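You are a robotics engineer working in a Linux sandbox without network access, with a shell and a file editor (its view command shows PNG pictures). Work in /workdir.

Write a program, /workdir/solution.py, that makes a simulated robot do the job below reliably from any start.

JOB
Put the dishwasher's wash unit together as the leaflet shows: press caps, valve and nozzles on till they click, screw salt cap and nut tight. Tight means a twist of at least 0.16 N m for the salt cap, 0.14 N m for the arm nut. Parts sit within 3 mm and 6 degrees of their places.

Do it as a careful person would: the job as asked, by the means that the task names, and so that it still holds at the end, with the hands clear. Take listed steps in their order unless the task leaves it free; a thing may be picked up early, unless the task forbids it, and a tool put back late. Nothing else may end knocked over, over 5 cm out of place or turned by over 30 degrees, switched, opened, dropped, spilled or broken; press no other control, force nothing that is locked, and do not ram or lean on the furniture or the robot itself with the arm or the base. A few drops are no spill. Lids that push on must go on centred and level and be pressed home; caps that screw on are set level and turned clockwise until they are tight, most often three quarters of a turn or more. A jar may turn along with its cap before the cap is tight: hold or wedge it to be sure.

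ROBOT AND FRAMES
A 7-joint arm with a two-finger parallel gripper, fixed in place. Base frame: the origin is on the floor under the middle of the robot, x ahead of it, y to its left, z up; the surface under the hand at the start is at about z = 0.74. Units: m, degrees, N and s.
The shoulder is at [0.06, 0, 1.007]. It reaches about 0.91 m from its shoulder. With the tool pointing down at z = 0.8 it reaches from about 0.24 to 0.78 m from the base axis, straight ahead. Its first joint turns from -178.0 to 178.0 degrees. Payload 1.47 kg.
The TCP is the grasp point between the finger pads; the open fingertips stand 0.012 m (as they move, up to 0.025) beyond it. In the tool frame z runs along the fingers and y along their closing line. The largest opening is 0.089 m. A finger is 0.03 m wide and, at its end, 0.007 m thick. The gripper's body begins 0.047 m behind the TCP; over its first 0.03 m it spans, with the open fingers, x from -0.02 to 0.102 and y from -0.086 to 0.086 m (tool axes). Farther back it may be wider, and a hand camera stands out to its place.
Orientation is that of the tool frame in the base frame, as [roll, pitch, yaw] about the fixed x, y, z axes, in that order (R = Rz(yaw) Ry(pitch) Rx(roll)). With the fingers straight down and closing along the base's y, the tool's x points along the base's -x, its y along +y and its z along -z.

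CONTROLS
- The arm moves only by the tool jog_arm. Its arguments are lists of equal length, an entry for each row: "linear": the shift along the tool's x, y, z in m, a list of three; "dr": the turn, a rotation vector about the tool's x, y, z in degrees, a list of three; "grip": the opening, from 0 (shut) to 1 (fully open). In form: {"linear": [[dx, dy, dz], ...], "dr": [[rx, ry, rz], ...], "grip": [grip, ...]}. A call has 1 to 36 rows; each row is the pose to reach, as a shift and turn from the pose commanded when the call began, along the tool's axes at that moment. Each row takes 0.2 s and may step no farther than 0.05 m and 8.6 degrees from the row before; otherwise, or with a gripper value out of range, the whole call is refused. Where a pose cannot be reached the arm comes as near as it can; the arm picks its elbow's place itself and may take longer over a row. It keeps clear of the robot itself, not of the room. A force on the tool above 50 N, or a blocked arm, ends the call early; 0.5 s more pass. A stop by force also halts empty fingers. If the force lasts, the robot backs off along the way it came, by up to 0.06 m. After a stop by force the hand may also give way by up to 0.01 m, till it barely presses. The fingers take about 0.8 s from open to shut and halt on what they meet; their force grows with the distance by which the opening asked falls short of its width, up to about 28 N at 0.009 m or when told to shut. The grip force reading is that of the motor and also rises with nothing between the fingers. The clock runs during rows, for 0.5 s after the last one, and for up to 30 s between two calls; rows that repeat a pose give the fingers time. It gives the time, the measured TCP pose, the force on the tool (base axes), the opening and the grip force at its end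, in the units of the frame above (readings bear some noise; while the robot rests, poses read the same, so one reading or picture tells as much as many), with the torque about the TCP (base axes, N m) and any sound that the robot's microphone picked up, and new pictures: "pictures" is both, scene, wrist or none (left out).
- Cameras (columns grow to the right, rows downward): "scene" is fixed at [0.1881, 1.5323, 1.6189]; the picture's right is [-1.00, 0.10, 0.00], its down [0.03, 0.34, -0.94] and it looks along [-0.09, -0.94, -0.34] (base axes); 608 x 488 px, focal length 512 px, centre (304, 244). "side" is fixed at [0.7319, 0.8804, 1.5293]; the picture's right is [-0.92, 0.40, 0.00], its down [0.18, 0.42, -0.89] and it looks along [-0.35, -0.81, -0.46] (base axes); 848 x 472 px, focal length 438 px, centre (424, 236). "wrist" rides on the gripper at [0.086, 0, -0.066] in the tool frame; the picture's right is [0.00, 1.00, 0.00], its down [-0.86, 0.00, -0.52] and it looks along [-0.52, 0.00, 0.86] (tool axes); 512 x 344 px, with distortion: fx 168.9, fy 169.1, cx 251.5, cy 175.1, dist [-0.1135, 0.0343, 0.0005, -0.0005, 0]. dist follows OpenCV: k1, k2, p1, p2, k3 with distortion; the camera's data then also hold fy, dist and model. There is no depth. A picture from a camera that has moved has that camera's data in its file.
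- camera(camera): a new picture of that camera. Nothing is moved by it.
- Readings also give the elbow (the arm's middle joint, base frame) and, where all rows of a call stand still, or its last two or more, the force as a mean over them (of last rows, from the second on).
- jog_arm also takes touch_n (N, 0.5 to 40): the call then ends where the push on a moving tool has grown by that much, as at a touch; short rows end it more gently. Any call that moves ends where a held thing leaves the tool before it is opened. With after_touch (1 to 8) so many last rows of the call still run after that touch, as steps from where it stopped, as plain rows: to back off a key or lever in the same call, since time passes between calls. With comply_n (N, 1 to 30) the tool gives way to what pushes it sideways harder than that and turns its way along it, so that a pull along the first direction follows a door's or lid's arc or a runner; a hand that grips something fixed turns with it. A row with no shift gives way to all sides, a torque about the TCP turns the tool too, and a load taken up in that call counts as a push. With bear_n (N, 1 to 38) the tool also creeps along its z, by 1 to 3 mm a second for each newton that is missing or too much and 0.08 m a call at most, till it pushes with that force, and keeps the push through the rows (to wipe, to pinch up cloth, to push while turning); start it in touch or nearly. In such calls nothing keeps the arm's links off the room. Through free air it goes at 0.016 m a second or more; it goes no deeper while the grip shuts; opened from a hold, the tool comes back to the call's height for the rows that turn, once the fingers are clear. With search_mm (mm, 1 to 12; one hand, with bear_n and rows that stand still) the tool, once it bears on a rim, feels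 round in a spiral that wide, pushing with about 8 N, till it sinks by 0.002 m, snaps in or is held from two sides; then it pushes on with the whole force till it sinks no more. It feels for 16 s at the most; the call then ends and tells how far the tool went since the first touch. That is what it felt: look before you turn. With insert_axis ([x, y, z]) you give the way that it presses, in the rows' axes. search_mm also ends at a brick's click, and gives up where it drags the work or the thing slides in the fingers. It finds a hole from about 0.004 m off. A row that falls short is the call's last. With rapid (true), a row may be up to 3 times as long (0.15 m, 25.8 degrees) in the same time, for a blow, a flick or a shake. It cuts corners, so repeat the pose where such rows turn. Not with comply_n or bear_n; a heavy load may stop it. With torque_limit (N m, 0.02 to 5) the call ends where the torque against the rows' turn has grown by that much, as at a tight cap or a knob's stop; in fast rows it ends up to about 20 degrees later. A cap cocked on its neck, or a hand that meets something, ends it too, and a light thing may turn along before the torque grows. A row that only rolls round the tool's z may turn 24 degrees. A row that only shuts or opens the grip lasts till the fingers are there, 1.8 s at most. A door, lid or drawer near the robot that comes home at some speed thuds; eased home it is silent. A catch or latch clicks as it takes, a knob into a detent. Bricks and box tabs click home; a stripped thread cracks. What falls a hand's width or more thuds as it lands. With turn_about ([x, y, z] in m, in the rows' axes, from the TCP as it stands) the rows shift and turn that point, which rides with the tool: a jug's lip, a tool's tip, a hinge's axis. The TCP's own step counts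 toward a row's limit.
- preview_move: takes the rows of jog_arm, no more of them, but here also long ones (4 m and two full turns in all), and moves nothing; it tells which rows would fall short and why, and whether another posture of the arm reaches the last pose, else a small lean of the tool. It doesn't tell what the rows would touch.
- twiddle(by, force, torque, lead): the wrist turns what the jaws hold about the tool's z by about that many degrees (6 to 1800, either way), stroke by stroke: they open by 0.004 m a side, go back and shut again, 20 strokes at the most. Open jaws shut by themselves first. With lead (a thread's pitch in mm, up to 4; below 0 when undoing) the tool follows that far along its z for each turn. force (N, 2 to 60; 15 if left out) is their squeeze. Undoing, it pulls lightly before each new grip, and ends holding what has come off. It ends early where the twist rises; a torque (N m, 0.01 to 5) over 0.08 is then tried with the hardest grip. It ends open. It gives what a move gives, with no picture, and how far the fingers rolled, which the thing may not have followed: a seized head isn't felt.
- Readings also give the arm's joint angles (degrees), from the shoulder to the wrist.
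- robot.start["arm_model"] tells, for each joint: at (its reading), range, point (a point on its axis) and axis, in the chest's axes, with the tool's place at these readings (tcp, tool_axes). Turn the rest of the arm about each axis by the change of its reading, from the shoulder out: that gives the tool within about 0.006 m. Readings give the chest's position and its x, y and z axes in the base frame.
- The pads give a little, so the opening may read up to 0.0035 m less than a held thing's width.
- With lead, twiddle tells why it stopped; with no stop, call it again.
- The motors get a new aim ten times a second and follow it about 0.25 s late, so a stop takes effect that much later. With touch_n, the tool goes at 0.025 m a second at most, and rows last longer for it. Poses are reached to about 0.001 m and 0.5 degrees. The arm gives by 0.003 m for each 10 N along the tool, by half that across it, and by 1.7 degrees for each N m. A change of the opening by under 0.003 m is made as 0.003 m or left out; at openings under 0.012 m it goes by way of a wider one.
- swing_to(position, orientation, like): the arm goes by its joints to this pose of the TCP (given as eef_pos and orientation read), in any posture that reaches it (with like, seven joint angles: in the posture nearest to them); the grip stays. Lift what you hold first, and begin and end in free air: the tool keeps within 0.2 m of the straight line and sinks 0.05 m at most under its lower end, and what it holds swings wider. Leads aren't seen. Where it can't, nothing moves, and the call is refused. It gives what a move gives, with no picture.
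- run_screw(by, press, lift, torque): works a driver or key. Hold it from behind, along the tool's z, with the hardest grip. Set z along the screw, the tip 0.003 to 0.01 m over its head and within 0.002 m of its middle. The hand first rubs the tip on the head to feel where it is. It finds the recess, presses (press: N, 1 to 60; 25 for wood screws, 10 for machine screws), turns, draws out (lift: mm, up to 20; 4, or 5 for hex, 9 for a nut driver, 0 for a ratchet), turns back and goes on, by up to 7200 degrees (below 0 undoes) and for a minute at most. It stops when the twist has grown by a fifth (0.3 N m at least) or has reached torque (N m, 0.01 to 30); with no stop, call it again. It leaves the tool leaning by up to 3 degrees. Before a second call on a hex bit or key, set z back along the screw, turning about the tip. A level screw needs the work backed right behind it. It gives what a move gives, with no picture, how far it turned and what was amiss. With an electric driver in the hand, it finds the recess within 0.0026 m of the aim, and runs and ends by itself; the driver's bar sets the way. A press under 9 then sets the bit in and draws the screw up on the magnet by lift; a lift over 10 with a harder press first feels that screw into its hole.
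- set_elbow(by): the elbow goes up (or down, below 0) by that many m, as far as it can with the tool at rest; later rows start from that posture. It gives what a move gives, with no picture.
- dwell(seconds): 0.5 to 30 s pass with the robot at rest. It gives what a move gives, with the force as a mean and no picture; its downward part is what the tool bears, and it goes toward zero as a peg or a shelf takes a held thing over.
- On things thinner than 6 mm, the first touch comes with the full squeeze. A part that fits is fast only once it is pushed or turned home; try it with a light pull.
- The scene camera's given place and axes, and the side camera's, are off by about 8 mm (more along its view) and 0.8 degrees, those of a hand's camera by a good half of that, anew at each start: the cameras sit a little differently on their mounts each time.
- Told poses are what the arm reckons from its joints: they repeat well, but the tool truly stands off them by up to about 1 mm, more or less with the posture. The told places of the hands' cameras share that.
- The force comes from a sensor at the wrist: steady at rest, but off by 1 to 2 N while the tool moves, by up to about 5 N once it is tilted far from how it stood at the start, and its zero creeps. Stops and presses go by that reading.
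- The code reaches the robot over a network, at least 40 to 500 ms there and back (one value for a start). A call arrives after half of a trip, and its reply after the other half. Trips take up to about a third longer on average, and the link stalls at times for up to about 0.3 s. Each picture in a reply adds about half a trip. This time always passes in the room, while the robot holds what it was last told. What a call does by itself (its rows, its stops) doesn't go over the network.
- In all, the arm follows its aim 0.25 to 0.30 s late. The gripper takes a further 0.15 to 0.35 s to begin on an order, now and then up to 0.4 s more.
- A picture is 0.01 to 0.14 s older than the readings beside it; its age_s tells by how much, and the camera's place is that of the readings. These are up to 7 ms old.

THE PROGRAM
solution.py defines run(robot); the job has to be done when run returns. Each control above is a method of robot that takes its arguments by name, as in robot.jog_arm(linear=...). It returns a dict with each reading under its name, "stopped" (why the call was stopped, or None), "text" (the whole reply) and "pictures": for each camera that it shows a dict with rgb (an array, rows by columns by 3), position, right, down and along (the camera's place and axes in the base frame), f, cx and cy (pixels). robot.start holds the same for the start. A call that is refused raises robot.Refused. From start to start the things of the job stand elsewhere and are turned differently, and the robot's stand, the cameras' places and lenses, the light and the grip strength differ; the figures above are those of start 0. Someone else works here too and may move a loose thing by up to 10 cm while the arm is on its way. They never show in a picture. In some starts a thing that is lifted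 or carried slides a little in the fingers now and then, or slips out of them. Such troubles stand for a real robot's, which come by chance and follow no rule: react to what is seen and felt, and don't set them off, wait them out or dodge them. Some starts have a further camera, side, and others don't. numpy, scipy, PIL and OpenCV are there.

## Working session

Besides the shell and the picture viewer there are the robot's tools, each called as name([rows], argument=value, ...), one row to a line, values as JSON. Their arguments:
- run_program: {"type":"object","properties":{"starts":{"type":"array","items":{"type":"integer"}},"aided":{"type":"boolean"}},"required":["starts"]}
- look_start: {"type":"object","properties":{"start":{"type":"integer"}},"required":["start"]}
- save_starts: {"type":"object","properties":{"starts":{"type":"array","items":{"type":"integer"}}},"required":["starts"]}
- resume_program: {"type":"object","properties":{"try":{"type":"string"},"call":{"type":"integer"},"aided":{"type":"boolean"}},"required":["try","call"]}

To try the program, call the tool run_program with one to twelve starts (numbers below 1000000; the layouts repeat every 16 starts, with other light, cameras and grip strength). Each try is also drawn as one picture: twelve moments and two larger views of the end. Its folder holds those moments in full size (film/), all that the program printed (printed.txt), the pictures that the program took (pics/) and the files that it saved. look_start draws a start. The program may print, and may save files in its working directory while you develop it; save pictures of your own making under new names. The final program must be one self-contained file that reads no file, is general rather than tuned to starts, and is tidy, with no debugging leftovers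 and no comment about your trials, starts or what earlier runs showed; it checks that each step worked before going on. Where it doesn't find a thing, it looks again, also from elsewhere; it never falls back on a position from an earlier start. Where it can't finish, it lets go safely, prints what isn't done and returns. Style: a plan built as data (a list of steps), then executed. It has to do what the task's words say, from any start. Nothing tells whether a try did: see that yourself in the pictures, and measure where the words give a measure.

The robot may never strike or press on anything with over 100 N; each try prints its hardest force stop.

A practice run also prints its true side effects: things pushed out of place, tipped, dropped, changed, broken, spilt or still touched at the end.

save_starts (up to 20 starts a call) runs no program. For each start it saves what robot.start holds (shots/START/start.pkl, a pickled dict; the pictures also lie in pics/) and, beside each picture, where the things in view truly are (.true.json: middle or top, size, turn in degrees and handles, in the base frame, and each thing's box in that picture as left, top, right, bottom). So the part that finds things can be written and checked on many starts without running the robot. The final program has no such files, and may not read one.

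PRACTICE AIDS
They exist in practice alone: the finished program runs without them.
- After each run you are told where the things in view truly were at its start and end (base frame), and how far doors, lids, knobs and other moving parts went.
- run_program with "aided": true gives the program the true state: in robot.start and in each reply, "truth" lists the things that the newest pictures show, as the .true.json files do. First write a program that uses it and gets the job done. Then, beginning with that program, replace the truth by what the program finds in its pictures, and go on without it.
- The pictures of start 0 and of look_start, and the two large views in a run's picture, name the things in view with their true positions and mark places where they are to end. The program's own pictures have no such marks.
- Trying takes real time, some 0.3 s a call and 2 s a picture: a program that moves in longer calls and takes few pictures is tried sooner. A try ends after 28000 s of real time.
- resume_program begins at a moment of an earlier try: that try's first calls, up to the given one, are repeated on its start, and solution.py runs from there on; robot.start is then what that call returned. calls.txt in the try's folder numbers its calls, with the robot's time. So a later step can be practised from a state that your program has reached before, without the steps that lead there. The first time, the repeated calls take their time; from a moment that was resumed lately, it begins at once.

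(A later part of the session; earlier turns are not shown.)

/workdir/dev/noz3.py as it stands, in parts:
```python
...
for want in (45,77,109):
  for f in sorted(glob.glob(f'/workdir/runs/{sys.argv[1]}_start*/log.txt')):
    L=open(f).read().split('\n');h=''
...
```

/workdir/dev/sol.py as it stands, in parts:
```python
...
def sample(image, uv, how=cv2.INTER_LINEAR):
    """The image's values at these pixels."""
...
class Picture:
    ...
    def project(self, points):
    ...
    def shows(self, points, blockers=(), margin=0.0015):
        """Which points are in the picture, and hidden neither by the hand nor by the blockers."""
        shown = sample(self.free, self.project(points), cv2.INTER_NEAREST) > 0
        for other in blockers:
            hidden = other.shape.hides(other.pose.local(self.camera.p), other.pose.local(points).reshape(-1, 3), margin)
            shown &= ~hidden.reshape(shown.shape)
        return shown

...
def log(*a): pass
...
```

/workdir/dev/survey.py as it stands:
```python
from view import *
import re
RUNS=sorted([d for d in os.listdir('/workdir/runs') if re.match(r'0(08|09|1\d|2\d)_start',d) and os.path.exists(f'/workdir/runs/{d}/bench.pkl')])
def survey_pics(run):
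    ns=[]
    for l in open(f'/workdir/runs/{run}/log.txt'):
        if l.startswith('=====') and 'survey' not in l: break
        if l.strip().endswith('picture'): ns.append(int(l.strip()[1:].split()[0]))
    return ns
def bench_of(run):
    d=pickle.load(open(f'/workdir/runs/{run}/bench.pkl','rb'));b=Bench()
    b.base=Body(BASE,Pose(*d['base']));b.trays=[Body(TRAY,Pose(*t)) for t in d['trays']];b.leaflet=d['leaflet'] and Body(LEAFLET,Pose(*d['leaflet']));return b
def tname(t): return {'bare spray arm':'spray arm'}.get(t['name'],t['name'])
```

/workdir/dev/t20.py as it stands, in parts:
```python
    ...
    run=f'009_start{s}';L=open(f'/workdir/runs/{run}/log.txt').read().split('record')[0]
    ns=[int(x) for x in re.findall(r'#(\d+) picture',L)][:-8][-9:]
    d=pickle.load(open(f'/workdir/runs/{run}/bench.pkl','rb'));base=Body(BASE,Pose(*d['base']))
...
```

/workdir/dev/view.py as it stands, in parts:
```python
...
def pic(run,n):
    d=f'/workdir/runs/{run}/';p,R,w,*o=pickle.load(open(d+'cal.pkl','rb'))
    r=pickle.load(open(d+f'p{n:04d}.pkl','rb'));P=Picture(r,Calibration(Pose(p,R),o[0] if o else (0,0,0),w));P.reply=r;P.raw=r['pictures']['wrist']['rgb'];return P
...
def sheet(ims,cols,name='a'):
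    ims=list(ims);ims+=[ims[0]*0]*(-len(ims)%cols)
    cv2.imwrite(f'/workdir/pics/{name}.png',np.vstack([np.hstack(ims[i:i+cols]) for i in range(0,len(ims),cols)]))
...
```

run_program(starts=[18,22,23,29,17,20,25,26,15,31,47,63])

```text
start 18: the program ran to its end; ended at 1205 s after 612 calls; force stops 0; side effects: none; picture: runs/014_start18/film.png
truly, at the start (base frame, m): wash unit base middle [0.446, 0.346, 0.8], turned -121.0 degrees; fine filter middle [0.123, 0.557, 0.76], turned -32.0 degrees; coarse filter middle [0.195, 0.512, 0.767], turned -32.0 degrees; sump sieve middle [0.251, 0.713, 0.755], turned -32.0 degrees; drain rotor middle [0.17, 0.64, 0.756], turned -32.0 degrees; float middle [0.298, 0.547, 0.754], turned -32.0 degrees; salt strainer middle [0.738, 0.229, 0.757], turned -86.0 degrees; feed tower middle [0.693, 0.191, 0.765], turned -45.0 degrees; bearing ring middle [0.728, 0.144, 0.749], turned -131.0 degrees; bare spray arm middle [0.622, 0.219, 0.755], turned 45.0 degrees; drain cover middle [0.237, 0.597, 0.759], turned -32.0 degrees; check valve middle [0.259, 0.482, 0.757], turned -32.0 degrees; float cap middle [0.336, 0.623, 0.751], turned -32.0 degrees; salt cap middle [0.803, 0.18, 0.759], turned -45.0 degrees; arm nut middle [0.707, 0.085, 0.753], turned -45.0 degrees; nozzle middle [0.658, 0.142, 0.753], turned -45.0 degrees
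truly, at the end (base frame, m): wash unit base middle [0.446, 0.346, 0.8], turned -122.0 degrees; fine filter middle [0.44, 0.452, 0.796], turned -67.0 degrees; coarse filter middle [0.44, 0.453, 0.806], turned -57.0 degrees; sump sieve middle [0.356, 0.318, 0.791], turned 59.0 degrees; drain rotor middle [0.53, 0.404, 0.792], turned -72.0 degrees; float middle [0.473, 0.295, 0.79], turned -109.0 degrees; salt strainer middle [0.431, 0.243, 0.793], turned 48.0 degrees; feed tower middle [0.437, 0.352, 0.801], turned -19.0 degrees; bearing ring middle [0.437, 0.352, 0.827], turned -101.0 degrees; bare spray arm middle [0.437, 0.352, 0.843], turned 58.0 degrees; drain cover middle [0.531, 0.404, 0.796], turned -65.0 degrees; check valve middle [0.505, 0.347, 0.793], turned -62.0 degrees; float cap middle [0.472, 0.295, 0.814], turned -63.0 degrees; salt cap middle [0.431, 0.243, 0.797], turned -45.0 degrees; arm nut middle [0.437, 0.352, 0.858], turned 147.0 degrees; nozzle middle [0.494, 0.444, 0.857], turned -163.0 degrees
The wash unit is put together.

start 22: the program ran to its end; ended at 1232 s after 594 calls; force stops 0; side effects: none; picture: runs/014_start22/film.png
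truly, at the start (base frame, m): wash unit base middle [0.433, 0.425, 0.8], turned -159.0 degrees; fine filter middle [0.088, 0.617, 0.76], turned -38.0 degrees; coarse filter middle [0.156, 0.566, 0.767], turned -38.0 degrees; sump sieve middle [0.23, 0.761, 0.755], turned -38.0 degrees; drain rotor middle [0.142, 0.696, 0.756], turned -38.0 degrees; float middle [0.261, 0.591, 0.754], turned -38.0 degrees; salt strainer middle [0.714, 0.283, 0.757], turned -112.0 degrees; feed tower middle [0.658, 0.226, 0.765], turned -45.0 degrees; bearing ring middle [0.711, 0.166, 0.749], turned -45.0 degrees; bare spray arm middle [0.587, 0.255, 0.755], turned 45.0 degrees; drain cover middle [0.206, 0.647, 0.759], turned -38.0 degrees; check valve middle [0.217, 0.531, 0.757], turned -38.0 degrees; float cap middle [0.307, 0.664, 0.751], turned -38.0 degrees; salt cap middle [0.817, 0.332, 0.755], turned -101.0 degrees; arm nut middle [0.672, 0.12, 0.753], turned -45.0 degrees; nozzle middle [0.613, 0.206, 0.753], turned 60.0 degrees
truly, at the end (base frame, m): wash unit base middle [0.433, 0.425, 0.8], turned -159.0 degrees; fine filter middle [0.492, 0.513, 0.796], turned -75.0 degrees; coarse filter middle [0.493, 0.512, 0.806], turned -68.0 degrees; sump sieve middle [0.344, 0.456, 0.791], turned 21.0 degrees; drain rotor middle [0.536, 0.42, 0.792], turned -79.0 degrees; float middle [0.424, 0.368, 0.79], turned -152.0 degrees; salt strainer middle [0.359, 0.352, 0.793], turned -86.0 degrees; feed tower middle [0.43, 0.434, 0.801], turned -20.0 degrees; bearing ring middle [0.43, 0.435, 0.827], turned -8.0 degrees; bare spray arm middle [0.43, 0.435, 0.843], turned 22.0 degrees; drain cover middle [0.536, 0.42, 0.796], turned -74.0 degrees; check valve middle [0.481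, 0.39, 0.793], turned -97.0 degrees; float cap middle [0.423, 0.368, 0.814], turned -61.0 degrees; salt cap middle [0.359, 0.351, 0.797], turned -78.0 degrees; arm nut middle [0.43, 0.434, 0.858], turned 158.0 degrees; nozzle middle [0.53, 0.475, 0.857], turned -122.0 degrees
The wash unit is put together.

start 23: the program ran to its end; ended at 1284 s after 644 calls; force stops 0; side effects: none; picture: runs/014_start23/film.png
truly, at the start (base frame, m): wash unit base middle [0.481, 0.409, 0.8], turned -108.0 degrees; fine filter middle [0.117, 0.578, 0.76], turned -41.0 degrees; coarse filter middle [0.181, 0.522, 0.767], turned -41.0 degrees; sump sieve middle [0.267, 0.712, 0.755], turned -41.0 degrees; drain rotor middle [0.175, 0.653, 0.756], turned -41.0 degrees; float middle [0.288, 0.542, 0.754], turned -41.0 degrees; salt strainer middle [0.852, 0.295, 0.753], turned 78.0 degrees; feed tower middle [0.754, 0.243, 0.765], turned 136.0 degrees; bare spray arm middle [0.622, 0.219, 0.755], turned 45.0 degrees; drain cover middle [0.236, 0.6, 0.759], turned -41.0 degrees; check valve middle [0.24, 0.484, 0.757], turned -41.0 degrees; float cap middle [0.338, 0.611, 0.751], turned -41.0 degrees; salt cap middle [0.803, 0.18, 0.759], turned -45.0 degrees; arm nut middle [0.707, 0.085, 0.753], turned -45.0 degrees; parts tray middle [0.235, 0.607, 0.746], turned -41.0 degrees
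truly, at the end (base frame, m): wash unit base middle [0.481, 0.409, 0.8], turned -108.0 degrees; fine filter middle [0.45, 0.511, 0.796], turned -73.0 degrees; coarse filter middle [0.45, 0.512, 0.806], turned -59.0 degrees; sump sieve middle [0.401, 0.36, 0.791], turned 73.0 degrees; drain rotor middle [0.55, 0.486, 0.792], turned -76.0 degrees; float middle [0.519, 0.365, 0.79], turned -99.0 degrees; salt strainer middle [0.492, 0.305, 0.793], turned 92.0 degrees; feed tower middle [0.472, 0.413, 0.801], turned 161.0 degrees; bare spray arm middle [0.472, 0.413, 0.843], turned 72.0 degrees; drain cover middle [0.55, 0.486, 0.796], turned -70.0 degrees; check valve middle [0.539, 0.424, 0.793], turned -68.0 degrees; float cap middle [0.52, 0.365, 0.814], turned -68.0 degrees; salt cap middle [0.492, 0.305, 0.797], turned -30.0 degrees; arm nut middle [0.472, 0.412, 0.858], turned 152.0 degrees; nozzle middle [0.458, 0.371, 0.857], turned 24.0 degrees; nozzle middle [0.448, 0.341, 0.857], turned 21.0 degrees
The wash unit is put together.

start 29: the program ran to its end; ended at 1376 s after 579 calls; force stops 0; side effects: none; picture: runs/014_start29/film.png
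truly, at the start (base frame, m): wash unit base middle [0.463, 0.426, 0.8], turned -50.0 degrees; fine filter middle [0.081, 0.608, 0.76], turned -39.0 degrees; coarse filter middle [0.147, 0.554, 0.767], turned -39.0 degrees; sump sieve middle [0.227, 0.747, 0.755], turned -39.0 degrees; drain rotor middle [0.137, 0.685, 0.756], turned -39.0 degrees; float middle [0.253, 0.577, 0.754], turned -39.0 degrees; salt strainer middle [0.638, 0.331, 0.753], turned 113.0 degrees; feed tower middle [0.754, 0.236, 0.765], turned -71.0 degrees; bearing ring middle [0.746, 0.131, 0.749], turned -45.0 degrees; bare spray arm middle [0.622, 0.219, 0.755], turned 45.0 degrees; drain cover middle [0.199, 0.634, 0.759], turned -39.0 degrees; check valve middle [0.207, 0.518, 0.757], turned -39.0 degrees; float cap middle [0.301, 0.648, 0.751], turned -39.0 degrees; salt cap middle [0.824, 0.327, 0.755], turned -78.0 degrees; arm nut middle [0.707, 0.085, 0.753], turned -45.0 degrees; nozzle middle [0.658, 0.141, 0.753], turned -45.0 degrees
truly, at the end (base frame, m): wash unit base middle [0.463, 0.426, 0.8], turned -51.0 degrees; fine filter middle [0.36, 0.455, 0.796], turned -71.0 degrees; coarse filter middle [0.36, 0.456, 0.806], turned -64.0 degrees; sump sieve middle [0.461, 0.331, 0.791], turned 129.0 degrees; drain rotor middle [0.436, 0.525, 0.792], turned -69.0 degrees; float middle [0.52, 0.435, 0.79], turned -67.0 degrees; salt strainer middle [0.556, 0.379, 0.793], turned 120.0 degrees; feed tower middle [0.455, 0.42, 0.801], turned -42.0 degrees; bearing ring middle [0.455, 0.42, 0.827], turned -12.0 degrees; bare spray arm middle [0.455, 0.42, 0.843], turned 129.0 degrees; drain cover middle [0.435, 0.525, 0.796], turned -63.0 degrees; check valve middle [0.481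, 0.482, 0.793], turned -64.0 degrees; float cap middle [0.52, 0.434, 0.814], turned -72.0 degrees; salt cap middle [0.556, 0.378, 0.797], turned -85.0 degrees; arm nut middle [0.455, 0.42, 0.858], turned 155.0 degrees; nozzle middle [0.387, 0.504, 0.857], turned -107.0 degrees
The wash unit is put together.

start 17: the program ran to its end; ended at 1245 s after 601 calls; force stops 0; side effects: none; picture: runs/014_start17/film.png
truly, at the start (base frame, m): wash unit base middle [0.366, 0.468, 0.8], turned -128.0 degrees; fine filter middle [-0.018, 0.661, 0.76], turned -39.0 degrees; coarse filter middle [0.048, 0.607, 0.767], turned -39.0 degrees; sump sieve middle [0.128, 0.8, 0.755], turned -39.0 degrees; drain rotor middle [0.039, 0.737, 0.756], turned -39.0 degrees; float middle [0.155, 0.63, 0.754], turned -39.0 degrees; salt strainer middle [0.749, 0.317, 0.753], turned 162.0 degrees; feed tower middle [0.556, 0.413, 0.761], turned 27.0 degrees; bearing ring middle [0.64, 0.166, 0.749], turned -45.0 degrees; bare spray arm middle [0.516, 0.255, 0.755], turned 45.0 degrees; drain cover middle [0.101, 0.687, 0.759], turned -39.0 degrees; check valve middle [0.109, 0.57, 0.757], turned -39.0 degrees; float cap middle [0.202, 0.701, 0.751], turned -39.0 degrees; salt cap middle [0.685, 0.24, 0.759], turned 65.0 degrees; arm nut middle [0.601, 0.12, 0.753], turned -45.0 degrees; nozzle middle [0.585, 0.17, 0.753], turned -152.0 degrees
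truly, at the end (base frame, m): wash unit base middle [0.366, 0.468, 0.8], turned -128.0 degrees; fine filter middle [0.372, 0.574, 0.796], turned -79.0 degrees; coarse filter middle [0.372, 0.573, 0.806], turned -69.0 degrees; sump sieve middle [0.272, 0.45, 0.791], turned -129.0 degrees; drain rotor middle [0.456, 0.516, 0.792], turned -82.0 degrees; float middle [0.386, 0.414, 0.79], turned -129.0 degrees; salt strainer middle [0.339, 0.367, 0.793], turned -170.0 degrees; feed tower middle [0.358, 0.475, 0.801], turned 46.0 degrees; bearing ring middle [0.358, 0.475, 0.827], turned -2.0 degrees; bare spray arm middle [0.358, 0.475, 0.843], turned 52.0 degrees; drain cover middle [0.457, 0.516, 0.796], turned -73.0 degrees; check valve middle [0.425, 0.462, 0.793], turned -72.0 degrees; float cap middle [0.386, 0.414, 0.814], turned 38.0 degrees; salt cap middle [0.339, 0.367, 0.797], turned 79.0 degrees; arm nut middle [0.358, 0.474, 0.858], turned 157.0 degrees; nozzle middle [0.424, 0.56, 0.857], turned 42.0 degrees
The wash unit is put together.

start 20: the program ran to its end; ended at 1117 s after 575 calls; force stops 0; side effects: none; picture: runs/014_start20/film.png
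truly, at the start (base frame, m): wash unit base middle [0.43, 0.289, 0.8], turned -123.0 degrees; fine filter middle [0.094, 0.478, 0.76], turned -28.0 degrees; coarse filter middle [0.17, 0.438, 0.767], turned -28.0 degrees; sump sieve middle [0.21, 0.643, 0.755], turned -28.0 degrees; drain rotor middle [0.134, 0.564, 0.756], turned -28.0 degrees; float middle [0.269, 0.481, 0.754], turned -28.0 degrees; salt strainer middle [0.782, 0.215, 0.753], turned 61.0 degrees; feed tower middle [0.724, 0.119, 0.765], turned 41.0 degrees; bearing ring middle [0.612, -0.029, 0.749], turned -144.0 degrees; bare spray arm middle [0.587, 0.113, 0.755], turned 45.0 degrees; drain cover middle [0.205, 0.527, 0.759], turned -28.0 degrees; check valve middle [0.236, 0.414, 0.757], turned -28.0 degrees; float cap middle [0.302, 0.56, 0.751], turned -28.0 degrees; salt cap middle [0.767, 0.074, 0.759], turned -45.0 degrees; arm nut middle [0.672, -0.021, 0.753], turned -45.0 degrees; nozzle middle [0.578, 0.01, 0.753], turned 56.0 degrees
truly, at the end (base frame, m): wash unit base middle [0.43, 0.289, 0.8], turned -123.0 degrees; fine filter middle [0.427, 0.396, 0.796], turned -67.0 degrees; coarse filter middle [0.427, 0.395, 0.806], turned -57.0 degrees; sump sieve middle [0.339, 0.263, 0.791], turned 57.0 degrees; drain rotor middle [0.516, 0.345, 0.792], turned -73.0 degrees; float middle [0.455, 0.237, 0.79], turned -94.0 degrees; salt strainer middle [0.412, 0.186, 0.793], turned 73.0 degrees; feed tower middle [0.422, 0.295, 0.801], turned 70.0 degrees; bare spray arm middle [0.422, 0.295, 0.843], turned 57.0 degrees; drain cover middle [0.516, 0.345, 0.796], turned -65.0 degrees; check valve middle [0.489, 0.289, 0.793], turned -61.0 degrees; float cap middle [0.455, 0.237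, 0.814], turned -64.0 degrees; salt cap middle [0.413, 0.186, 0.797], turned -44.0 degrees; arm nut middle [0.421, 0.295, 0.858], turned 134.0 degrees; nozzle middle [0.48, 0.386, 0.857], turned -57.0 degrees; nozzle middle [0.445, 0.332, 0.857], turned -164.0 degrees
The wash unit is put together.

start 25: the program ran to its end; ended at 1349 s after 724 calls; force stops 0; side effects: none; picture: runs/014_start25/film.png
truly, at the start (base frame, m): wash unit base middle [0.467, 0.497, 0.8], turned 47.0 degrees; fine filter middle [0.025, 0.662, 0.76], turned -36.0 degrees; coarse filter middle [0.095, 0.612, 0.767], turned -36.0 degrees; sump sieve middle [0.162, 0.81, 0.755], turned -36.0 degrees; drain rotor middle [0.077, 0.742, 0.756], turned -36.0 degrees; float middle [0.199, 0.642, 0.754], turned -36.0 degrees; salt strainer middle [0.697, 0.303, 0.757], turned 20.0 degrees; feed tower middle [0.58, 0.405, 0.761], turned 56.0 degrees; bearing ring middle [0.675, 0.202, 0.749], turned -45.0 degrees; bare spray arm middle [0.551, 0.29, 0.755], turned 45.0 degrees; drain cover middle [0.142, 0.695, 0.759], turned -36.0 degrees; check valve middle [0.157, 0.58, 0.757], turned -36.0 degrees; float cap middle [0.242, 0.716, 0.751], turned -36.0 degrees; salt cap middle [0.629, 0.262, 0.759], turned -102.0 degrees; arm nut middle [0.636, 0.156, 0.753], turned -45.0 degrees; nozzle middle [0.565, 0.18, 0.753], turned 41.0 degrees
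truly, at the end (base frame, m): wash unit base middle [0.466, 0.497, 0.8], turned 47.0 degrees; fine filter middle [0.45, 0.393, 0.796], turned -129.0 degrees; coarse filter middle [0.45, 0.392, 0.806], turned -77.0 degrees; sump sieve middle [0.56, 0.507, 0.791], turned -133.0 degrees; drain rotor middle [0.371, 0.457, 0.792], turned -73.0 degrees; float middle [0.45, 0.554, 0.79], turned -59.0 degrees; salt strainer middle [0.502, 0.596, 0.793], turned 48.0 degrees; feed tower middle [0.474, 0.49, 0.801], turned 47.0 degrees; bearing ring middle [0.473, 0.49, 0.827], turned -86.0 degrees; bare spray arm middle [0.474, 0.49, 0.843], turned 47.0 degrees; drain cover middle [0.371, 0.457, 0.796], turned -34.0 degrees; check valve middle [0.408, 0.508, 0.793], turned 0.0 degrees; float cap middle [0.45, 0.553, 0.814], turned -57.0 degrees; salt cap middle [0.501, 0.596, 0.797], turned 149.0 degrees; arm nut middle [0.474, 0.49, 0.858], turned 177.0 degrees; nozzle middle [0.4, 0.411, 0.857], turned 68.0 degrees
The wash unit is put together.

start 26: the program ran to its end; ended at 1370 s after 610 calls; force stops 0; side effects: none; picture: runs/014_start26/film.png
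truly, at the start (base frame, m): wash unit base middle [0.455, 0.397, 0.8], turned 30.0 degrees; fine filter middle [0.07, 0.542, 0.76], turned -36.0 degrees; coarse filter middle [0.138, 0.492, 0.767], turned -36.0 degrees; sump sieve middle [0.208, 0.688, 0.755], turned -36.0 degrees; drain rotor middle [0.122, 0.622, 0.756], turned -36.0 degrees; float middle [0.243, 0.52, 0.754], turned -36.0 degrees; salt strainer middle [0.681, 0.206, 0.757], turned -126.0 degrees; feed tower middle [0.658, 0.156, 0.765], turned -45.0 degrees; bearing ring middle [0.711, 0.096, 0.749], turned -45.0 degrees; bare spray arm middle [0.587, 0.184, 0.755], turned 45.0 degrees; drain cover middle [0.186, 0.574, 0.759], turned -36.0 degrees; check valve middle [0.201, 0.458, 0.757], turned -36.0 degrees; float cap middle [0.287, 0.593, 0.751], turned -36.0 degrees; salt cap middle [0.75, 0.146, 0.759], turned 62.0 degrees; arm nut middle [0.672, 0.05, 0.753], turned -45.0 degrees; nozzle middle [0.612, 0.139, 0.753], turned -176.0 degrees
truly, at the end (base frame, m): wash unit base middle [0.455, 0.397, 0.8], turned 30.0 degrees; fine filter middle [0.408, 0.301, 0.796], turned -145.0 degrees; coarse filter middle [0.409, 0.301, 0.806], turned -77.0 degrees; sump sieve middle [0.547, 0.379, 0.791], turned -150.0 degrees; drain rotor middle [0.352, 0.386, 0.792], turned -63.0 degrees; float middle [0.456, 0.455, 0.79], turned -58.0 degrees; salt strainer middle [0.517, 0.481, 0.793], turned -98.0 degrees; feed tower middle [0.46, 0.388, 0.801], turned -15.0 degrees; bearing ring middle [0.459, 0.388, 0.827], turned -6.0 degrees; bare spray arm middle [0.46, 0.388, 0.843], turned 30.0 degrees; drain cover middle [0.352, 0.386, 0.796], turned -46.0 degrees; check valve middle [0.402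, 0.424, 0.793], turned -13.0 degrees; float cap middle [0.456, 0.455, 0.814], turned -56.0 degrees; salt cap middle [0.517, 0.481, 0.797], turned 81.0 degrees; arm nut middle [0.46, 0.388, 0.858], turned 154.0 degrees; nozzle middle [0.367, 0.334, 0.857], turned -164.0 degrees
The wash unit is put together.

start 15: the program ran to its end; ended at 265 s after 145 calls; force stops 0; side effects: none; picture: runs/014_start15/film.png
truly, at the start (base frame, m): wash unit base middle [0.402, 0.34, 0.8], turned -159.0 degrees; fine filter middle [0.043, 0.514, 0.76], turned -33.0 degrees; coarse filter middle [0.114, 0.468, 0.767], turned -33.0 degrees; sump sieve middle [0.173, 0.668, 0.755], turned -33.0 degrees; drain rotor middle [0.091, 0.596, 0.756], turned -33.0 degrees; float middle [0.217, 0.502, 0.754], turned -33.0 degrees; salt strainer middle [0.783, 0.174, 0.753], turned 36.0 degrees; feed tower middle [0.654, 0.18, 0.765], turned 48.0 degrees; bearing ring middle [0.675, 0.06, 0.749], turned -45.0 degrees; bare spray arm middle [0.552, 0.149, 0.755], turned 45.0 degrees; drain cover middle [0.158, 0.553, 0.759], turned -33.0 degrees; check valve middle [0.178, 0.438, 0.757], turned -33.0 degrees; float cap middle [0.257, 0.577, 0.751], turned -33.0 degrees; salt cap middle [0.711, 0.109, 0.759], turned -21.0 degrees; arm nut middle [0.636, 0.014, 0.753], turned -45.0 degrees; nozzle middle [0.61, 0.051, 0.753], turned -59.0 degrees
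truly, at the end (base frame, m): wash unit base middle [0.402, 0.34, 0.8], turned -159.0 degrees; fine filter middle [0.043, 0.514, 0.76], turned -33.0 degrees; coarse filter middle [0.114, 0.468, 0.767], turned -33.0 degrees; sump sieve middle [0.173, 0.668, 0.755], turned -33.0 degrees; drain rotor middle [0.091, 0.596, 0.756], turned -33.0 degrees; float middle [0.217, 0.502, 0.754], turned -33.0 degrees; salt strainer middle [0.795, 0.195, 0.753], turned 15.0 degrees; feed tower middle [0.654, 0.194, 0.765], turned 53.0 degrees; bearing ring middle [0.685, 0.075, 0.749], turned -40.0 degrees; bare spray arm middle [0.556, 0.153, 0.755], turned 50.0 degrees; drain cover middle [0.158, 0.553, 0.759], turned -33.0 degrees; check valve middle [0.178, 0.438, 0.757], turned -33.0 degrees; float cap middle [0.257, 0.577, 0.751], turned -33.0 degrees; salt cap middle [0.717, 0.127, 0.759], turned -17.0 degrees; arm nut middle [0.65, 0.027, 0.753], turned -40.0 degrees; nozzle middle [0.62, 0.061, 0.753], turned -54.0 degrees

start 31: the program ran to its end; ended at 287 s after 152 calls; force stops 0; side effects: none; picture: runs/014_start31/film.png
truly, at the start (base frame, m): wash unit base middle [0.402, 0.34, 0.8], turned -159.0 degrees; fine filter middle [0.043, 0.514, 0.76], turned -33.0 degrees; coarse filter middle [0.114, 0.468, 0.767], turned -33.0 degrees; sump sieve middle [0.173, 0.668, 0.755], turned -33.0 degrees; drain rotor middle [0.091, 0.596, 0.756], turned -33.0 degrees; float middle [0.217, 0.502, 0.754], turned -33.0 degrees; salt strainer middle [0.783, 0.174, 0.753], turned 36.0 degrees; feed tower middle [0.654, 0.18, 0.765], turned 48.0 degrees; bearing ring middle [0.675, 0.06, 0.749], turned -45.0 degrees; bare spray arm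 middle [0.552, 0.149, 0.755], turned 45.0 degrees; drain cover middle [0.158, 0.553, 0.759], turned -33.0 degrees; float cap middle [0.257, 0.577, 0.751], turned -33.0 degrees; salt cap middle [0.711, 0.109, 0.759], turned -21.0 degrees; arm nut middle [0.636, 0.014, 0.753], turned -45.0 degrees; nozzle middle [0.61, 0.051, 0.753], turned -59.0 degrees; nozzle middle [0.541, 0.053, 0.753], turned -45.0 degrees
truly, at the end (base frame, m): wash unit base middle [0.402, 0.34, 0.8], turned -159.0 degrees; fine filter middle [0.043, 0.514, 0.76], turned -33.0 degrees; coarse filter middle [0.114, 0.468, 0.767], turned -33.0 degrees; sump sieve middle [0.173, 0.668, 0.755], turned -33.0 degrees; drain rotor middle [0.091, 0.596, 0.756], turned -33.0 degrees; float middle [0.217, 0.502, 0.754], turned -33.0 degrees; salt strainer middle [0.796, 0.196, 0.753], turned 12.0 degrees; feed tower middle [0.655, 0.194, 0.765], turned 52.0 degrees; bearing ring middle [0.685, 0.076, 0.749], turned -41.0 degrees; bare spray arm middle [0.557, 0.154, 0.755], turned 49.0 degrees; drain cover middle [0.158, 0.553, 0.759], turned -33.0 degrees; check valve middle [0.178, 0.438, 0.757], turned -33.0 degrees; float cap middle [0.257, 0.577, 0.751], turned -33.0 degrees; salt cap middle [0.717, 0.127, 0.759], turned -17.0 degrees; arm nut middle [0.649, 0.027, 0.753], turned -41.0 degrees; nozzle middle [0.62, 0.062, 0.753], turned -55.0 degrees

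start 47: the program ran to its end; ended at 301 s after 160 calls; force stops 0; side effects: none; picture: runs/014_start47/film.png
truly, at the start (base frame, m): wash unit base middle [0.402, 0.34, 0.8], turned -159.0 degrees; fine filter middle [0.043, 0.514, 0.76], turned -33.0 degrees; coarse filter middle [0.114, 0.468, 0.767], turned -33.0 degrees; sump sieve middle [0.173, 0.668, 0.755], turned -33.0 degrees; drain rotor middle [0.091, 0.596, 0.756], turned -33.0 degrees; float middle [0.217, 0.502, 0.754], turned -33.0 degrees; salt strainer middle [0.783, 0.174, 0.753], turned 36.0 degrees; feed tower middle [0.654, 0.18, 0.765], turned 48.0 degrees; bearing ring middle [0.675, 0.06, 0.749], turned -45.0 degrees; bare spray arm middle [0.552, 0.149, 0.755], turned 45.0 degrees; drain cover middle [0.158, 0.553, 0.759], turned -33.0 degrees; check valve middle [0.178, 0.438, 0.757], turned -33.0 degrees; float cap middle [0.257, 0.577, 0.751], turned -33.0 degrees; salt cap middle [0.711, 0.109, 0.759], turned -21.0 degrees; arm nut middle [0.636, 0.014, 0.753], turned -45.0 degrees; nozzle middle [0.61, 0.051, 0.753], turned -59.0 degrees
truly, at the end (base frame, m): wash unit base middle [0.402, 0.34, 0.8], turned -159.0 degrees; fine filter middle [0.043, 0.514, 0.76], turned -33.0 degrees; coarse filter middle [0.114, 0.468, 0.767], turned -33.0 degrees; sump sieve middle [0.173, 0.668, 0.755], turned -33.0 degrees; drain rotor middle [0.091, 0.596, 0.756], turned -33.0 degrees; float middle [0.217, 0.502, 0.754], turned -33.0 degrees; salt strainer middle [0.799, 0.2, 0.753], turned 14.0 degrees; feed tower middle [0.66, 0.152, 0.765], turned 34.0 degrees; bearing ring middle [0.651, 0.03, 0.749], turned -59.0 degrees; bare spray arm middle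 [0.554, 0.145, 0.755], turned 32.0 degrees; drain cover middle [0.158, 0.553, 0.759], turned -33.0 degrees; check valve middle [0.178, 0.438, 0.757], turned -33.0 degrees; float cap middle [0.257, 0.577, 0.751], turned -33.0 degrees; salt cap middle [0.698, 0.069, 0.759], turned -36.0 degrees; arm nut middle [0.602, -0.005, 0.753], turned -59.0 degrees; nozzle middle [0.585, 0.038, 0.753], turned -73.0 degrees

start 63: the program ran to its end; ended at 323 s after 154 calls; force stops 0; side effects: none; picture: runs/014_start63/film.png
truly, at the start (base frame, m): wash unit base middle [0.402, 0.34, 0.8], turned -159.0 degrees; fine filter middle [0.043, 0.514, 0.76], turned -33.0 degrees; coarse filter middle [0.114, 0.468, 0.767], turned -33.0 degrees; sump sieve middle [0.173, 0.668, 0.755], turned -33.0 degrees; drain rotor middle [0.091, 0.596, 0.756], turned -33.0 degrees; float middle [0.217, 0.502, 0.754], turned -33.0 degrees; salt strainer middle [0.783, 0.174, 0.753], turned 36.0 degrees; feed tower middle [0.654, 0.18, 0.765], turned 48.0 degrees; bearing ring middle [0.675, 0.06, 0.749], turned -45.0 degrees; bare spray arm middle [0.552, 0.149, 0.755], turned 45.0 degrees; drain cover middle [0.158, 0.553, 0.759], turned -33.0 degrees; check valve middle [0.178, 0.438, 0.757], turned -33.0 degrees; salt cap middle [0.711, 0.109, 0.759], turned -21.0 degrees; arm nut middle [0.636, 0.014, 0.753], turned -45.0 degrees; nozzle middle [0.61, 0.051, 0.753], turned -59.0 degrees; nozzle middle [0.541, 0.053, 0.753], turned -45.0 degrees
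truly, at the end (base frame, m): wash unit base middle [0.402, 0.34, 0.8], turned -159.0 degrees; fine filter middle [0.043, 0.514, 0.76], turned -33.0 degrees; coarse filter middle [0.114, 0.468, 0.767], turned -33.0 degrees; sump sieve middle [0.173, 0.668, 0.755], turned -33.0 degrees; drain rotor middle [0.091, 0.596, 0.756], turned -33.0 degrees; float middle [0.217, 0.502, 0.754], turned -33.0 degrees; salt strainer middle [0.809, 0.232, 0.753], turned -37.0 degrees; feed tower middle [0.648, 0.217, 0.765], turned 63.0 degrees; bearing ring middle [0.699, 0.106, 0.749], turned -30.0 degrees; bare spray arm middle [0.558, 0.16, 0.755], turned 60.0 degrees; drain cover middle [0.158, 0.553, 0.759], turned -33.0 degrees; check valve middle [0.178, 0.438, 0.757], turned -33.0 degrees; salt cap middle [0.722, 0.162, 0.759], turned -7.0 degrees; arm nut middle [0.673, 0.051, 0.753], turned -30.0 degrees; nozzle middle [0.638, 0.08, 0.753], turned -44.0 degrees; nozzle middle [0.571, 0.065, 0.753], turned -30.0 degrees
```

```bash
cd /workdir; rm -rf old/src014; cp -r src old/src014; cd runs; ls -d 01[234]*; for s in 18 22 23 29 17 20 25 26; do echo "## $s $(tail -1 014_start$s/log.txt) snaps $(grep -c 'heard:.*snap' 014_start$s/log.txt) other: $(grep -o 'heard:.*' 014_start$s/log.txt | grep -v snap | sort | uniq -c | tr '\n' ';') tight $(grep ' tight ' 014_start$s/log.txt | tr '\n' ' ')"; awk '/^=====/{h=$0} /TROUBLE|GIVEN|Traceback|CAPPED|examined|struck|missed|neighbour/{print NR": "substr(h,7,36)" |"substr($0,1,110)}' 014_start$s/log.txt; done
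```

```text
012_start10
012_start11
012_start12
012_start14
012_start15
012_start2
012_start31
012_start8
014_start15
014_start17
014_start18
014_start20
014_start22
014_start23
014_start25
014_start26
014_start29
014_start31
014_start47
014_start63
## 18 real 3661 cpu 91 calls 612 snaps 9 other:  tight    tight 0.25    tight 0.23 
221: press the float cap (30, 60) |   examined 0 116 0.89
## 22 real 3570 cpu 99 calls 594 snaps 9 other:  tight    tight 0.24    tight 0.21 
152: screw the salt cap (96, 52) |   struck feed tower
156: screw the salt cap (96, 52) |   examined 0 4 0.79
490: lay the feed tower (0, 0) |   examined 0 -91 0.94
## 23 real 3746 cpu 95 calls 644 snaps 9 other:  tight    tight 0.27    tight 0.21 
321: lay the fine filter (-88, -50) |   neighbour coarse filter 0.0
453: lay the coarse filter (-88, -50) |   examined 0 -101 0.99
559: lay the spray arm (0, 0) |   TROUBLE the spray arm has slid in the fingers
584: lay the spray arm (0, 0) |   struck spray arm
## 29 real 4155 cpu 85 calls 579 snaps 9 other:  tight    tight 0.25    tight 0.21 
## 17 real 3648 cpu 99 calls 601 snaps 9 other:  tight    tight 0.23    tight 0.24 
462: lay the bearing ring (0, 0) |   neighbour orange nozzle 0.0
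471: lay the bearing ring (0, 0) |   struck blue nozzle
783: press the blue nozzle (77, 0) |   examined 0 96 1.0
840: press the orange nozzle (-109, 0) |   examined 0 112 0.96
## 20 real 3410 cpu 87 calls 575 snaps 9 other:  tight    tight 0.24    tight 0.22 
## 25 real 3985 cpu 94 calls 724 snaps 9 other:  tight    tight 0.24    tight 0.23 
780: press the blue nozzle (77, 0) |   TROUBLE the blue nozzle has slid in the fingers
832: press the blue nozzle (77, 0) |   TROUBLE the seat of the blue nozzle does not stay in its place
1007: press the orange nozzle (109, 0) |   X missed e [-0.04 -0.21] d 2.9 F [1.62 0.19] 3.7
1028: press the orange nozzle (109, 0) |   X missed e [-6.96 39.03] d 3.0 F [0.55 0.41] 4.2
1052: press the orange nozzle (109, 0) |   X missed e [-6.04 35.56] d 3.0 F [1.44 0.47] 3.3
1055: press the orange nozzle (109, 0) |   TROUBLE the orange nozzle does not go onto its seat
1109: press the orange nozzle (109, 0) |   X missed e [-6.77 36.46] d 3.6 F [1.41 0.53] 3.0
## 26 real 4357 cpu 84 calls 610 snaps 9 other:  tight    tight 0.25    tight 0.24 
493: lay the spray arm (0, 0) |   TROUBLE the spray arm does not go onto its seat
```

```bash
cd /workdir/runs; for s in 15 31 47 63; do echo "######## $s"; awk '/^===== pry/{on=1} on' 014_start$s/log.txt | grep -E '=====|  P |FREE|TROUBLE|picture' | sed 's/^  #\([0-9]*\) picture/p\1/; s/  */ /g' | cut -c1-110 | awk '/^p[0-9]/{printf "%s ", $0; next} {print}' ; done | head -70; grep cwd 014_start15/log.txt
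```

```text
######## 15
===== pry A
p42 p44 p47 p50  P press F [-1.38 -0.31 8.41] T [-0.01 0.1 0. ] w 16.1 
 P tip 8 F [-2.63 0.12 5.69] T [-0.51 -0.33 0.01] w 17.0 
p53  P tip 16 F [-2.94 1.05 6.13] T [-0.45 -0.35 -0.01] w 18.9 
p55  P tip 24 F [-2.49 1.72 6.06] T [-0.35 -0.31 -0.05] w 19.5 
p57  P tip 28 F [-1.8 1.8 6.4] T [-0.35 -0.21 0.09] w 20.1 
p59  P lift F [ 0.52 -0.85 -1.7 ] T [-0.14 -0.08 -0.01] w 19.5 
p61 ===== pry C
p67 p69 p72 p75  P rock 8 F [ 0.36 -0.15 -0.46] T [-0.34 -0.32 -0.01] w 16.7 
p77  P rock 16 F [-0.6 -0.02 -0.31] T [-0.32 -0.27 0.02] w 18.3 
p79  P rock 24 F [-0.35 0.12 -0.45] T [-0.27 -0.24 0.02] w 19.2 
p81  P rock 0 F [ 0.79 -0.26 2.63] T [ 0.09 0.12 -0.01] w 16.1 
p83  P rock 24 F [-2.87 0.29 8.12] T [-0.25 -0.15 -0.02] w 17.7 
p85  P rock 0 F [ 1.36 -0.28 2.49] T [ 0.11 0.09 -0.02] w 16.1 
p87  P lift F [-0.3 -0.02 -2.8 ] T [0.11 0.16 0.03] w 16.1 
p89 ===== pry D
p95 p97 p100 p103  P rock along 8 F [-0.07 0.37 -2.19] T [-0.13 0.31 -0.02] w 16.4 
p105  P rock along 16 F [ 0.13 0.2 -1.98] T [-0.13 0.2 -0.01] w 16.7 
p107  P rock along 0 F [-0.01 0.41 -0.34] T [ 0.07 -0.03 -0.01] w 16.1 
p109  P rock along -16 F [-0.96 -1.01 2.75] T [-0.08 0.08 -0.01] w 15.5 
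p111  P rock along 0 F [-1.72 -0.2 10.14] T [-0.01 0.07 0. ] w 0.0 
p113  TROUBLE the part slipped out of the fingers
===== pry B
p120 p122 p125 p128  P hang F [ 0.3 -0.12 -2.7 ] T [0.1 0.11 0.02] w 16.1 
 P twist 6 F [ 0.03 -0.35 -2.29] T [ 0. 0.07 -0.08] w 16.1 
p131  P twist -6 F [ 0.48 0.06 -2.32] T [0.02 0.04 0.1 ] w 16.1 
p133  P twist 10 F [-0.08 -0.22 -2.34] T [ 0.03 0.08 -0.1 ] w 16.1 
p135  P twist -10 F [ 0.27 0.42 -2.27] T [0.03 0.04 0.11] w 16.1 
p137  P wiggle F [ 0.2 0.14 -2.21] T [-0.02 0.04 -0.04] w 16.1 
p140  P lift F [ 0.1 -0.09 -3.13] T [ 0.14 0.23 -0.01] w 16.1 
p142 ######## 31
===== pry C
p42 p44 p47 p50  P rock 8 F [-0.67 -0.07 -0.21] T [-0.33 -0.28 -0.01] w 16.7 
p52  P rock 16 F [-0.62 0.42 -0.02] T [-0.3 -0.26 0.01] w 17.9 
p54  P rock 24 F [-0.28 -0.22 -0.13] T [-0.28 -0.27 -0.02] w 19.4 
p56  P rock 0 F [ 1.31 -0.96 2.43] T [0.1 0.02 0.01] w 16.0 
p58  P rock 24 F [-3.12 -1.51 10.44] T [-0.03 0.01 0. ] w 17.1 
p60  P rock 0 F [-3.67 -2.67 15.07] T [0.05 0.18 0.02] w 16.0 
p62  P lift F [ 0.13 -0.15 -1.03] T [ 0.02 -0.01 0.04] w 16.0 
p64 ===== pry A
p69 p71 p74 p77  P press F [-1.27 -0.81 7.59] T [0. 0. 0.01] w 16.0 
 P tip 8 F [-2.96 0.28 6.94] T [-0.51 -0.38 0.15] w 17.1 
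p80  P tip 16 F [-2.29 1.62 7.53] T [-0.44 -0.35 0.09] w 18.6 
p82  P tip 24 F [-2.95 1.86 7.5 ] T [-0.3 -0.28 0.13] w 19.8 
p84  P tip 28 F [-3.21 1.43 9.16] T [-0.35 -0.27 0.13] w 20.1 
p86  P lift F [-0.17 -0.64 -1.11] T [-0.11 -0.13 -0.03] w 19.8 
p88 ===== pry B
p94 p96 p99 p102  P hang F [-0.1 -0.32 -2.56] T [ 0.12 0.1 -0.04] w 16.0 
 P twist 6 F [-0.13 -0.51 -2.15] T [ 0.05 0. -0.1 ] w 16.0 
p105  P twist -6 F [ 0.15 0.2 -2.12] T [ 0.08 -0.04 0.1 ] w 16.0 
p107  P twist 10 F [-0.24 -0.45 -2.19] T [ 0.04 0.02 -0.1 ] w 16.0 
p109  P twist -10 F [ 0.24 0.2 -2.11] T [ 0.06 -0.03 0.1 ] w 16.0 
p111  P wiggle F [-0.24 -0.29 -2.15] T [ 0.01 0. -0.1 ] w 16.0 
p114  P lift F [ 0.09 -0.2 -3.05] T [ 0.16 0.16 -0.02] w 16.0 
p116 ===== pry D
p121 p123 p125 p127 p129 p131 p134 p137  P rock along 8 F [ 0.09 0.49 -2.19] T [-0.17 0.27 0.01] w 16.3 
p139  P rock along 16 F [ 0.25 0.46 -2.11] T [-0.26 0.31 -0.02] w 16.7 
p141  P rock along 0 F [-0.09 -0.26 -1.85] T [ 0.03 -0.04 -0.04] w 16.0 
p143  P rock along -16 F [-1.04 -0.91 2.98] T [ 0.04 -0.04 -0.03] w 15.6 
p145  P rock along 0 F [-1.62 -0.55 10.57] T [ 0.03 0.04 -0.01] w 0.0 
p147  TROUBLE the part slipped out of the fingers
######## 47
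===== pry D
p42 p44 p47 p50  P rock along 8 F [ 0.42 -0.46 -2. ] T [-0.23 0.31 0.02] w 16.5 
p52  P rock along 16 F [ 0.53 0.05 -1.82] T [-0.15 0.33 0.02] w 16.7 
p54  P rock along 0 F [ 0.2 0.2 -1.46] T [ 0.03 -0.1 0.03] w 15.9 
p56  P rock along -16 F [-1.64 0.94 2.52] T [-0.21 -0.03 0.05] w 15.1 
p58  P rock along 0 F [-0.92 -0.47 9.28] T [-0.07 -0.04 0.02] w 0.0 
p60  TROUBLE the part slipped out of the fingers
cwd /workdir/runs/014_start15
```

```bash
cd /workdir/dev && cat > ends.py <<'E'
from survey import *
import glob
ims=[]
for d in sorted(glob.glob(f'/workdir/runs/{sys.argv[1]}_start*'),key=lambda d:int(d.split('start')[1])):
    run=os.path.basename(d);L=open(d+'/log.txt').read()
    if '===== inspect' not in L: continue
    ns=[int(x) for x in re.findall(r'#(\d+) picture',L.split('===== inspect')[1])][:4]
    b=bench_of(run).base.pose;c=b([0,0,.11])
    P=min((pic(run,n) for n in ns),key=lambda P:-P.shows(b(np.array([[x,0,.12] for x in np.linspace(-.12,.12,9)]))).mean()-.01*np.hypot(*(P.camera.p-c)[:2]))
    g=np.stack(np.meshgrid(np.linspace(-.16,.16,330),np.linspace(.115,-.115,237)),-1);g=np.concatenate([g,g[...,:1]*0+.095],-1)
    im=sample(P.raw[...,::-1].copy(),P.project(b(g)).astype(np.float32),cv2.INTER_CUBIC)
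    ims.append(cv2.putText(np.ascontiguousarray(im),run[9:],(3,14),0,.5,(0,255,255),1))
sheet(ims,4)
E
python3 ends.py 014
```

```text
(no output)
```

View /workdir/pics/a.png

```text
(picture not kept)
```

```bash
cd /workdir/runs; sed -n '985,1056p' 014_start25/log.txt | sed 's/  */ /g' | grep -v '^ #[0-9]* t' | cut -c1-140; echo ......; sed -n '765,833p' 014_start25/log.txt | sed 's/  */ /g' | grep -v '^ #[0-9]* t' | cut -c1-140
```

```text
 hover [-0.26 0.32 0.39] 0.93
 in hand [-2.38 0.12 32.75] roll 15 tilt 15
 #612 picture
 #614 picture
 slid -0.75 0.81 0.61
 base [ 0.13 -0.03 0.17] -0.06 1.0 67
 arm [-0.1 0.15 0.01] yaw 2.16 lean 0.2 0.74 27 1
 over [ 0.48 -0.09] 76.8
 down [0.75 0.41] 72.8 F [0.1 0.1 1.3]
 X loaded e [ 4.14 -0.28] d 2.1 F [0.95 0.23] 3.4
 X slid e [0.12 0.11] d 2.3 F [2.22 0.34] 2.5
 #620 picture
 base [0.23 0.05 0.18] 0.03 1.0 62
 arm [ 0.1 0.01 -0.03] yaw -17.07 lean 0.2 0.36 28 6
 X missed e [-0.04 -0.21] d 2.9 F [1.62 0.19] 3.7
 #625 picture
 slid -1.25 0.8 0.56
 base [-0.31 0.22 0.09] -0.03 1.0 68
 arm [-0.03 0.1 0.06] yaw 3.16 lean 0.0 0.71 34 1
 over [ 0.05 -0.17] 76.6
 down [0.02 0.44] 72.3 F [0.1 0.1 1.4]
 X loaded e [4.25 0.62] d 2.5 F [0.97 0.06] 3.2
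 X slid e [ 0.22 -0.21] d 2.5 F [1.64 0.07] 2.6
 #631 picture
 base [ 0.13 -0.19 0.18] 0.02 1.0 61
 arm [ 0. -0.07 0.37] yaw -17.73 lean 0.1 0.5 22 6
 X missed e [-6.96 39.03] d 3.0 F [0.55 0.41] 4.2
 #634 picture
 slid -1.25 0.85 0.56
 base [ 0.11 -0.15 0.27] -0.01 1.0 59
 arm [-0.05 0.07 0.84] yaw 1.47 lean 0.6 0.79 34 2
 #636 picture
 slid -1.0 0.8 0.55
 base [-0.03 -0.08 -0.02] 0.0 1.0 67
 arm [-0.14 0.14 0.86] yaw 2.62 lean 0.5 0.75 32 1
 over [0.18 0.38] 76.2
 down [0.45 0.11] 72.4 F [0.4 0.2 1.5]
 X loaded e [ 3.38 -0.1 ] d 2.7 F [-0.02 -0.01] 3.7
 X slid e [ 0.37 -0.15] d 3.0 F [1.64 0.08] 3.2
 #642 picture
 base [0.24 0.06 0.24] 0.02 1.0 61
 arm [0.09 0.01 0.04] yaw -16.27 lean 0.0 0.43 35 6
 X missed e [-6.04 35.56] d 3.0 F [1.44 0.47] 3.3
 TROUBLE the orange nozzle does not go onto its seat
......
===== press the blue nozzle (77, 0)
 #472 picture
 nadir [ 0.1 0.12 -0.2 ] 1.0 0.99
 #475 picture
 hover [-0.49 0.1 -0.07] 0.92
 in hand [ 8.43 -0.31 32.24] roll -76 tilt 5
 #478 picture
 #480 picture
 slid 5.5 0.45 0.2
 TROUBLE the blue nozzle has slid in the fingers
 set down [ 0.65 -0.06 0.1 ] [-0.1 0.2 0.4] [17.7, 24.7, 10.7, 120.9, -8.8, 30.1, 6.3]
 #488 picture
 #490 picture
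 #492 picture
 #494 picture
 base [0.08 0.03 0.3 ] -0.08 0.97 86
 arm [ 0.52 0.29 -0.19] yaw 0.15 lean 0.7 0.52 160 6
 #496 picture
 #498 picture
 #500 picture
 #502 picture
 #504 picture
 nadir [ 0.1 0.07 -0.32] 0.98 0.98
 #507 picture
 hover [-0.6 -0.31 -0.46] 0.93
 in hand [-0.24 -0.33 31.29] roll 0 tilt 5
 #510 picture
 #512 picture
 slid 0.25 0.81 0.8
 base [-0.32 0.04 -0.34] -0.0 1.0 92
 arm [ 0.09 0.06 -0.06] yaw -18.56 lean 0.2 0.61 56 3
 #514 picture
 slid 0.0 0.87 0.87
 base [0.21 0.02 0.34] 0.1 1.0 81
 arm [-0.05 -0.11 -0.21] yaw -28.85 lean 0.1 0.63 57 1
 #516 picture
 slid 0.0 0.78 0.78
 base [-0.02 -0.16 0.04] 0.06 1.0 81
 arm [0.25 0.32 0.99] yaw 0.49 lean 0.2 0.86 78 2
 TROUBLE the seat of the blue nozzle does not stay in its place
```

```bash
cd /workdir/dev && python3 view.py 014_start25 full 612 614 620 512 514 516
```

```text
(no output)
```

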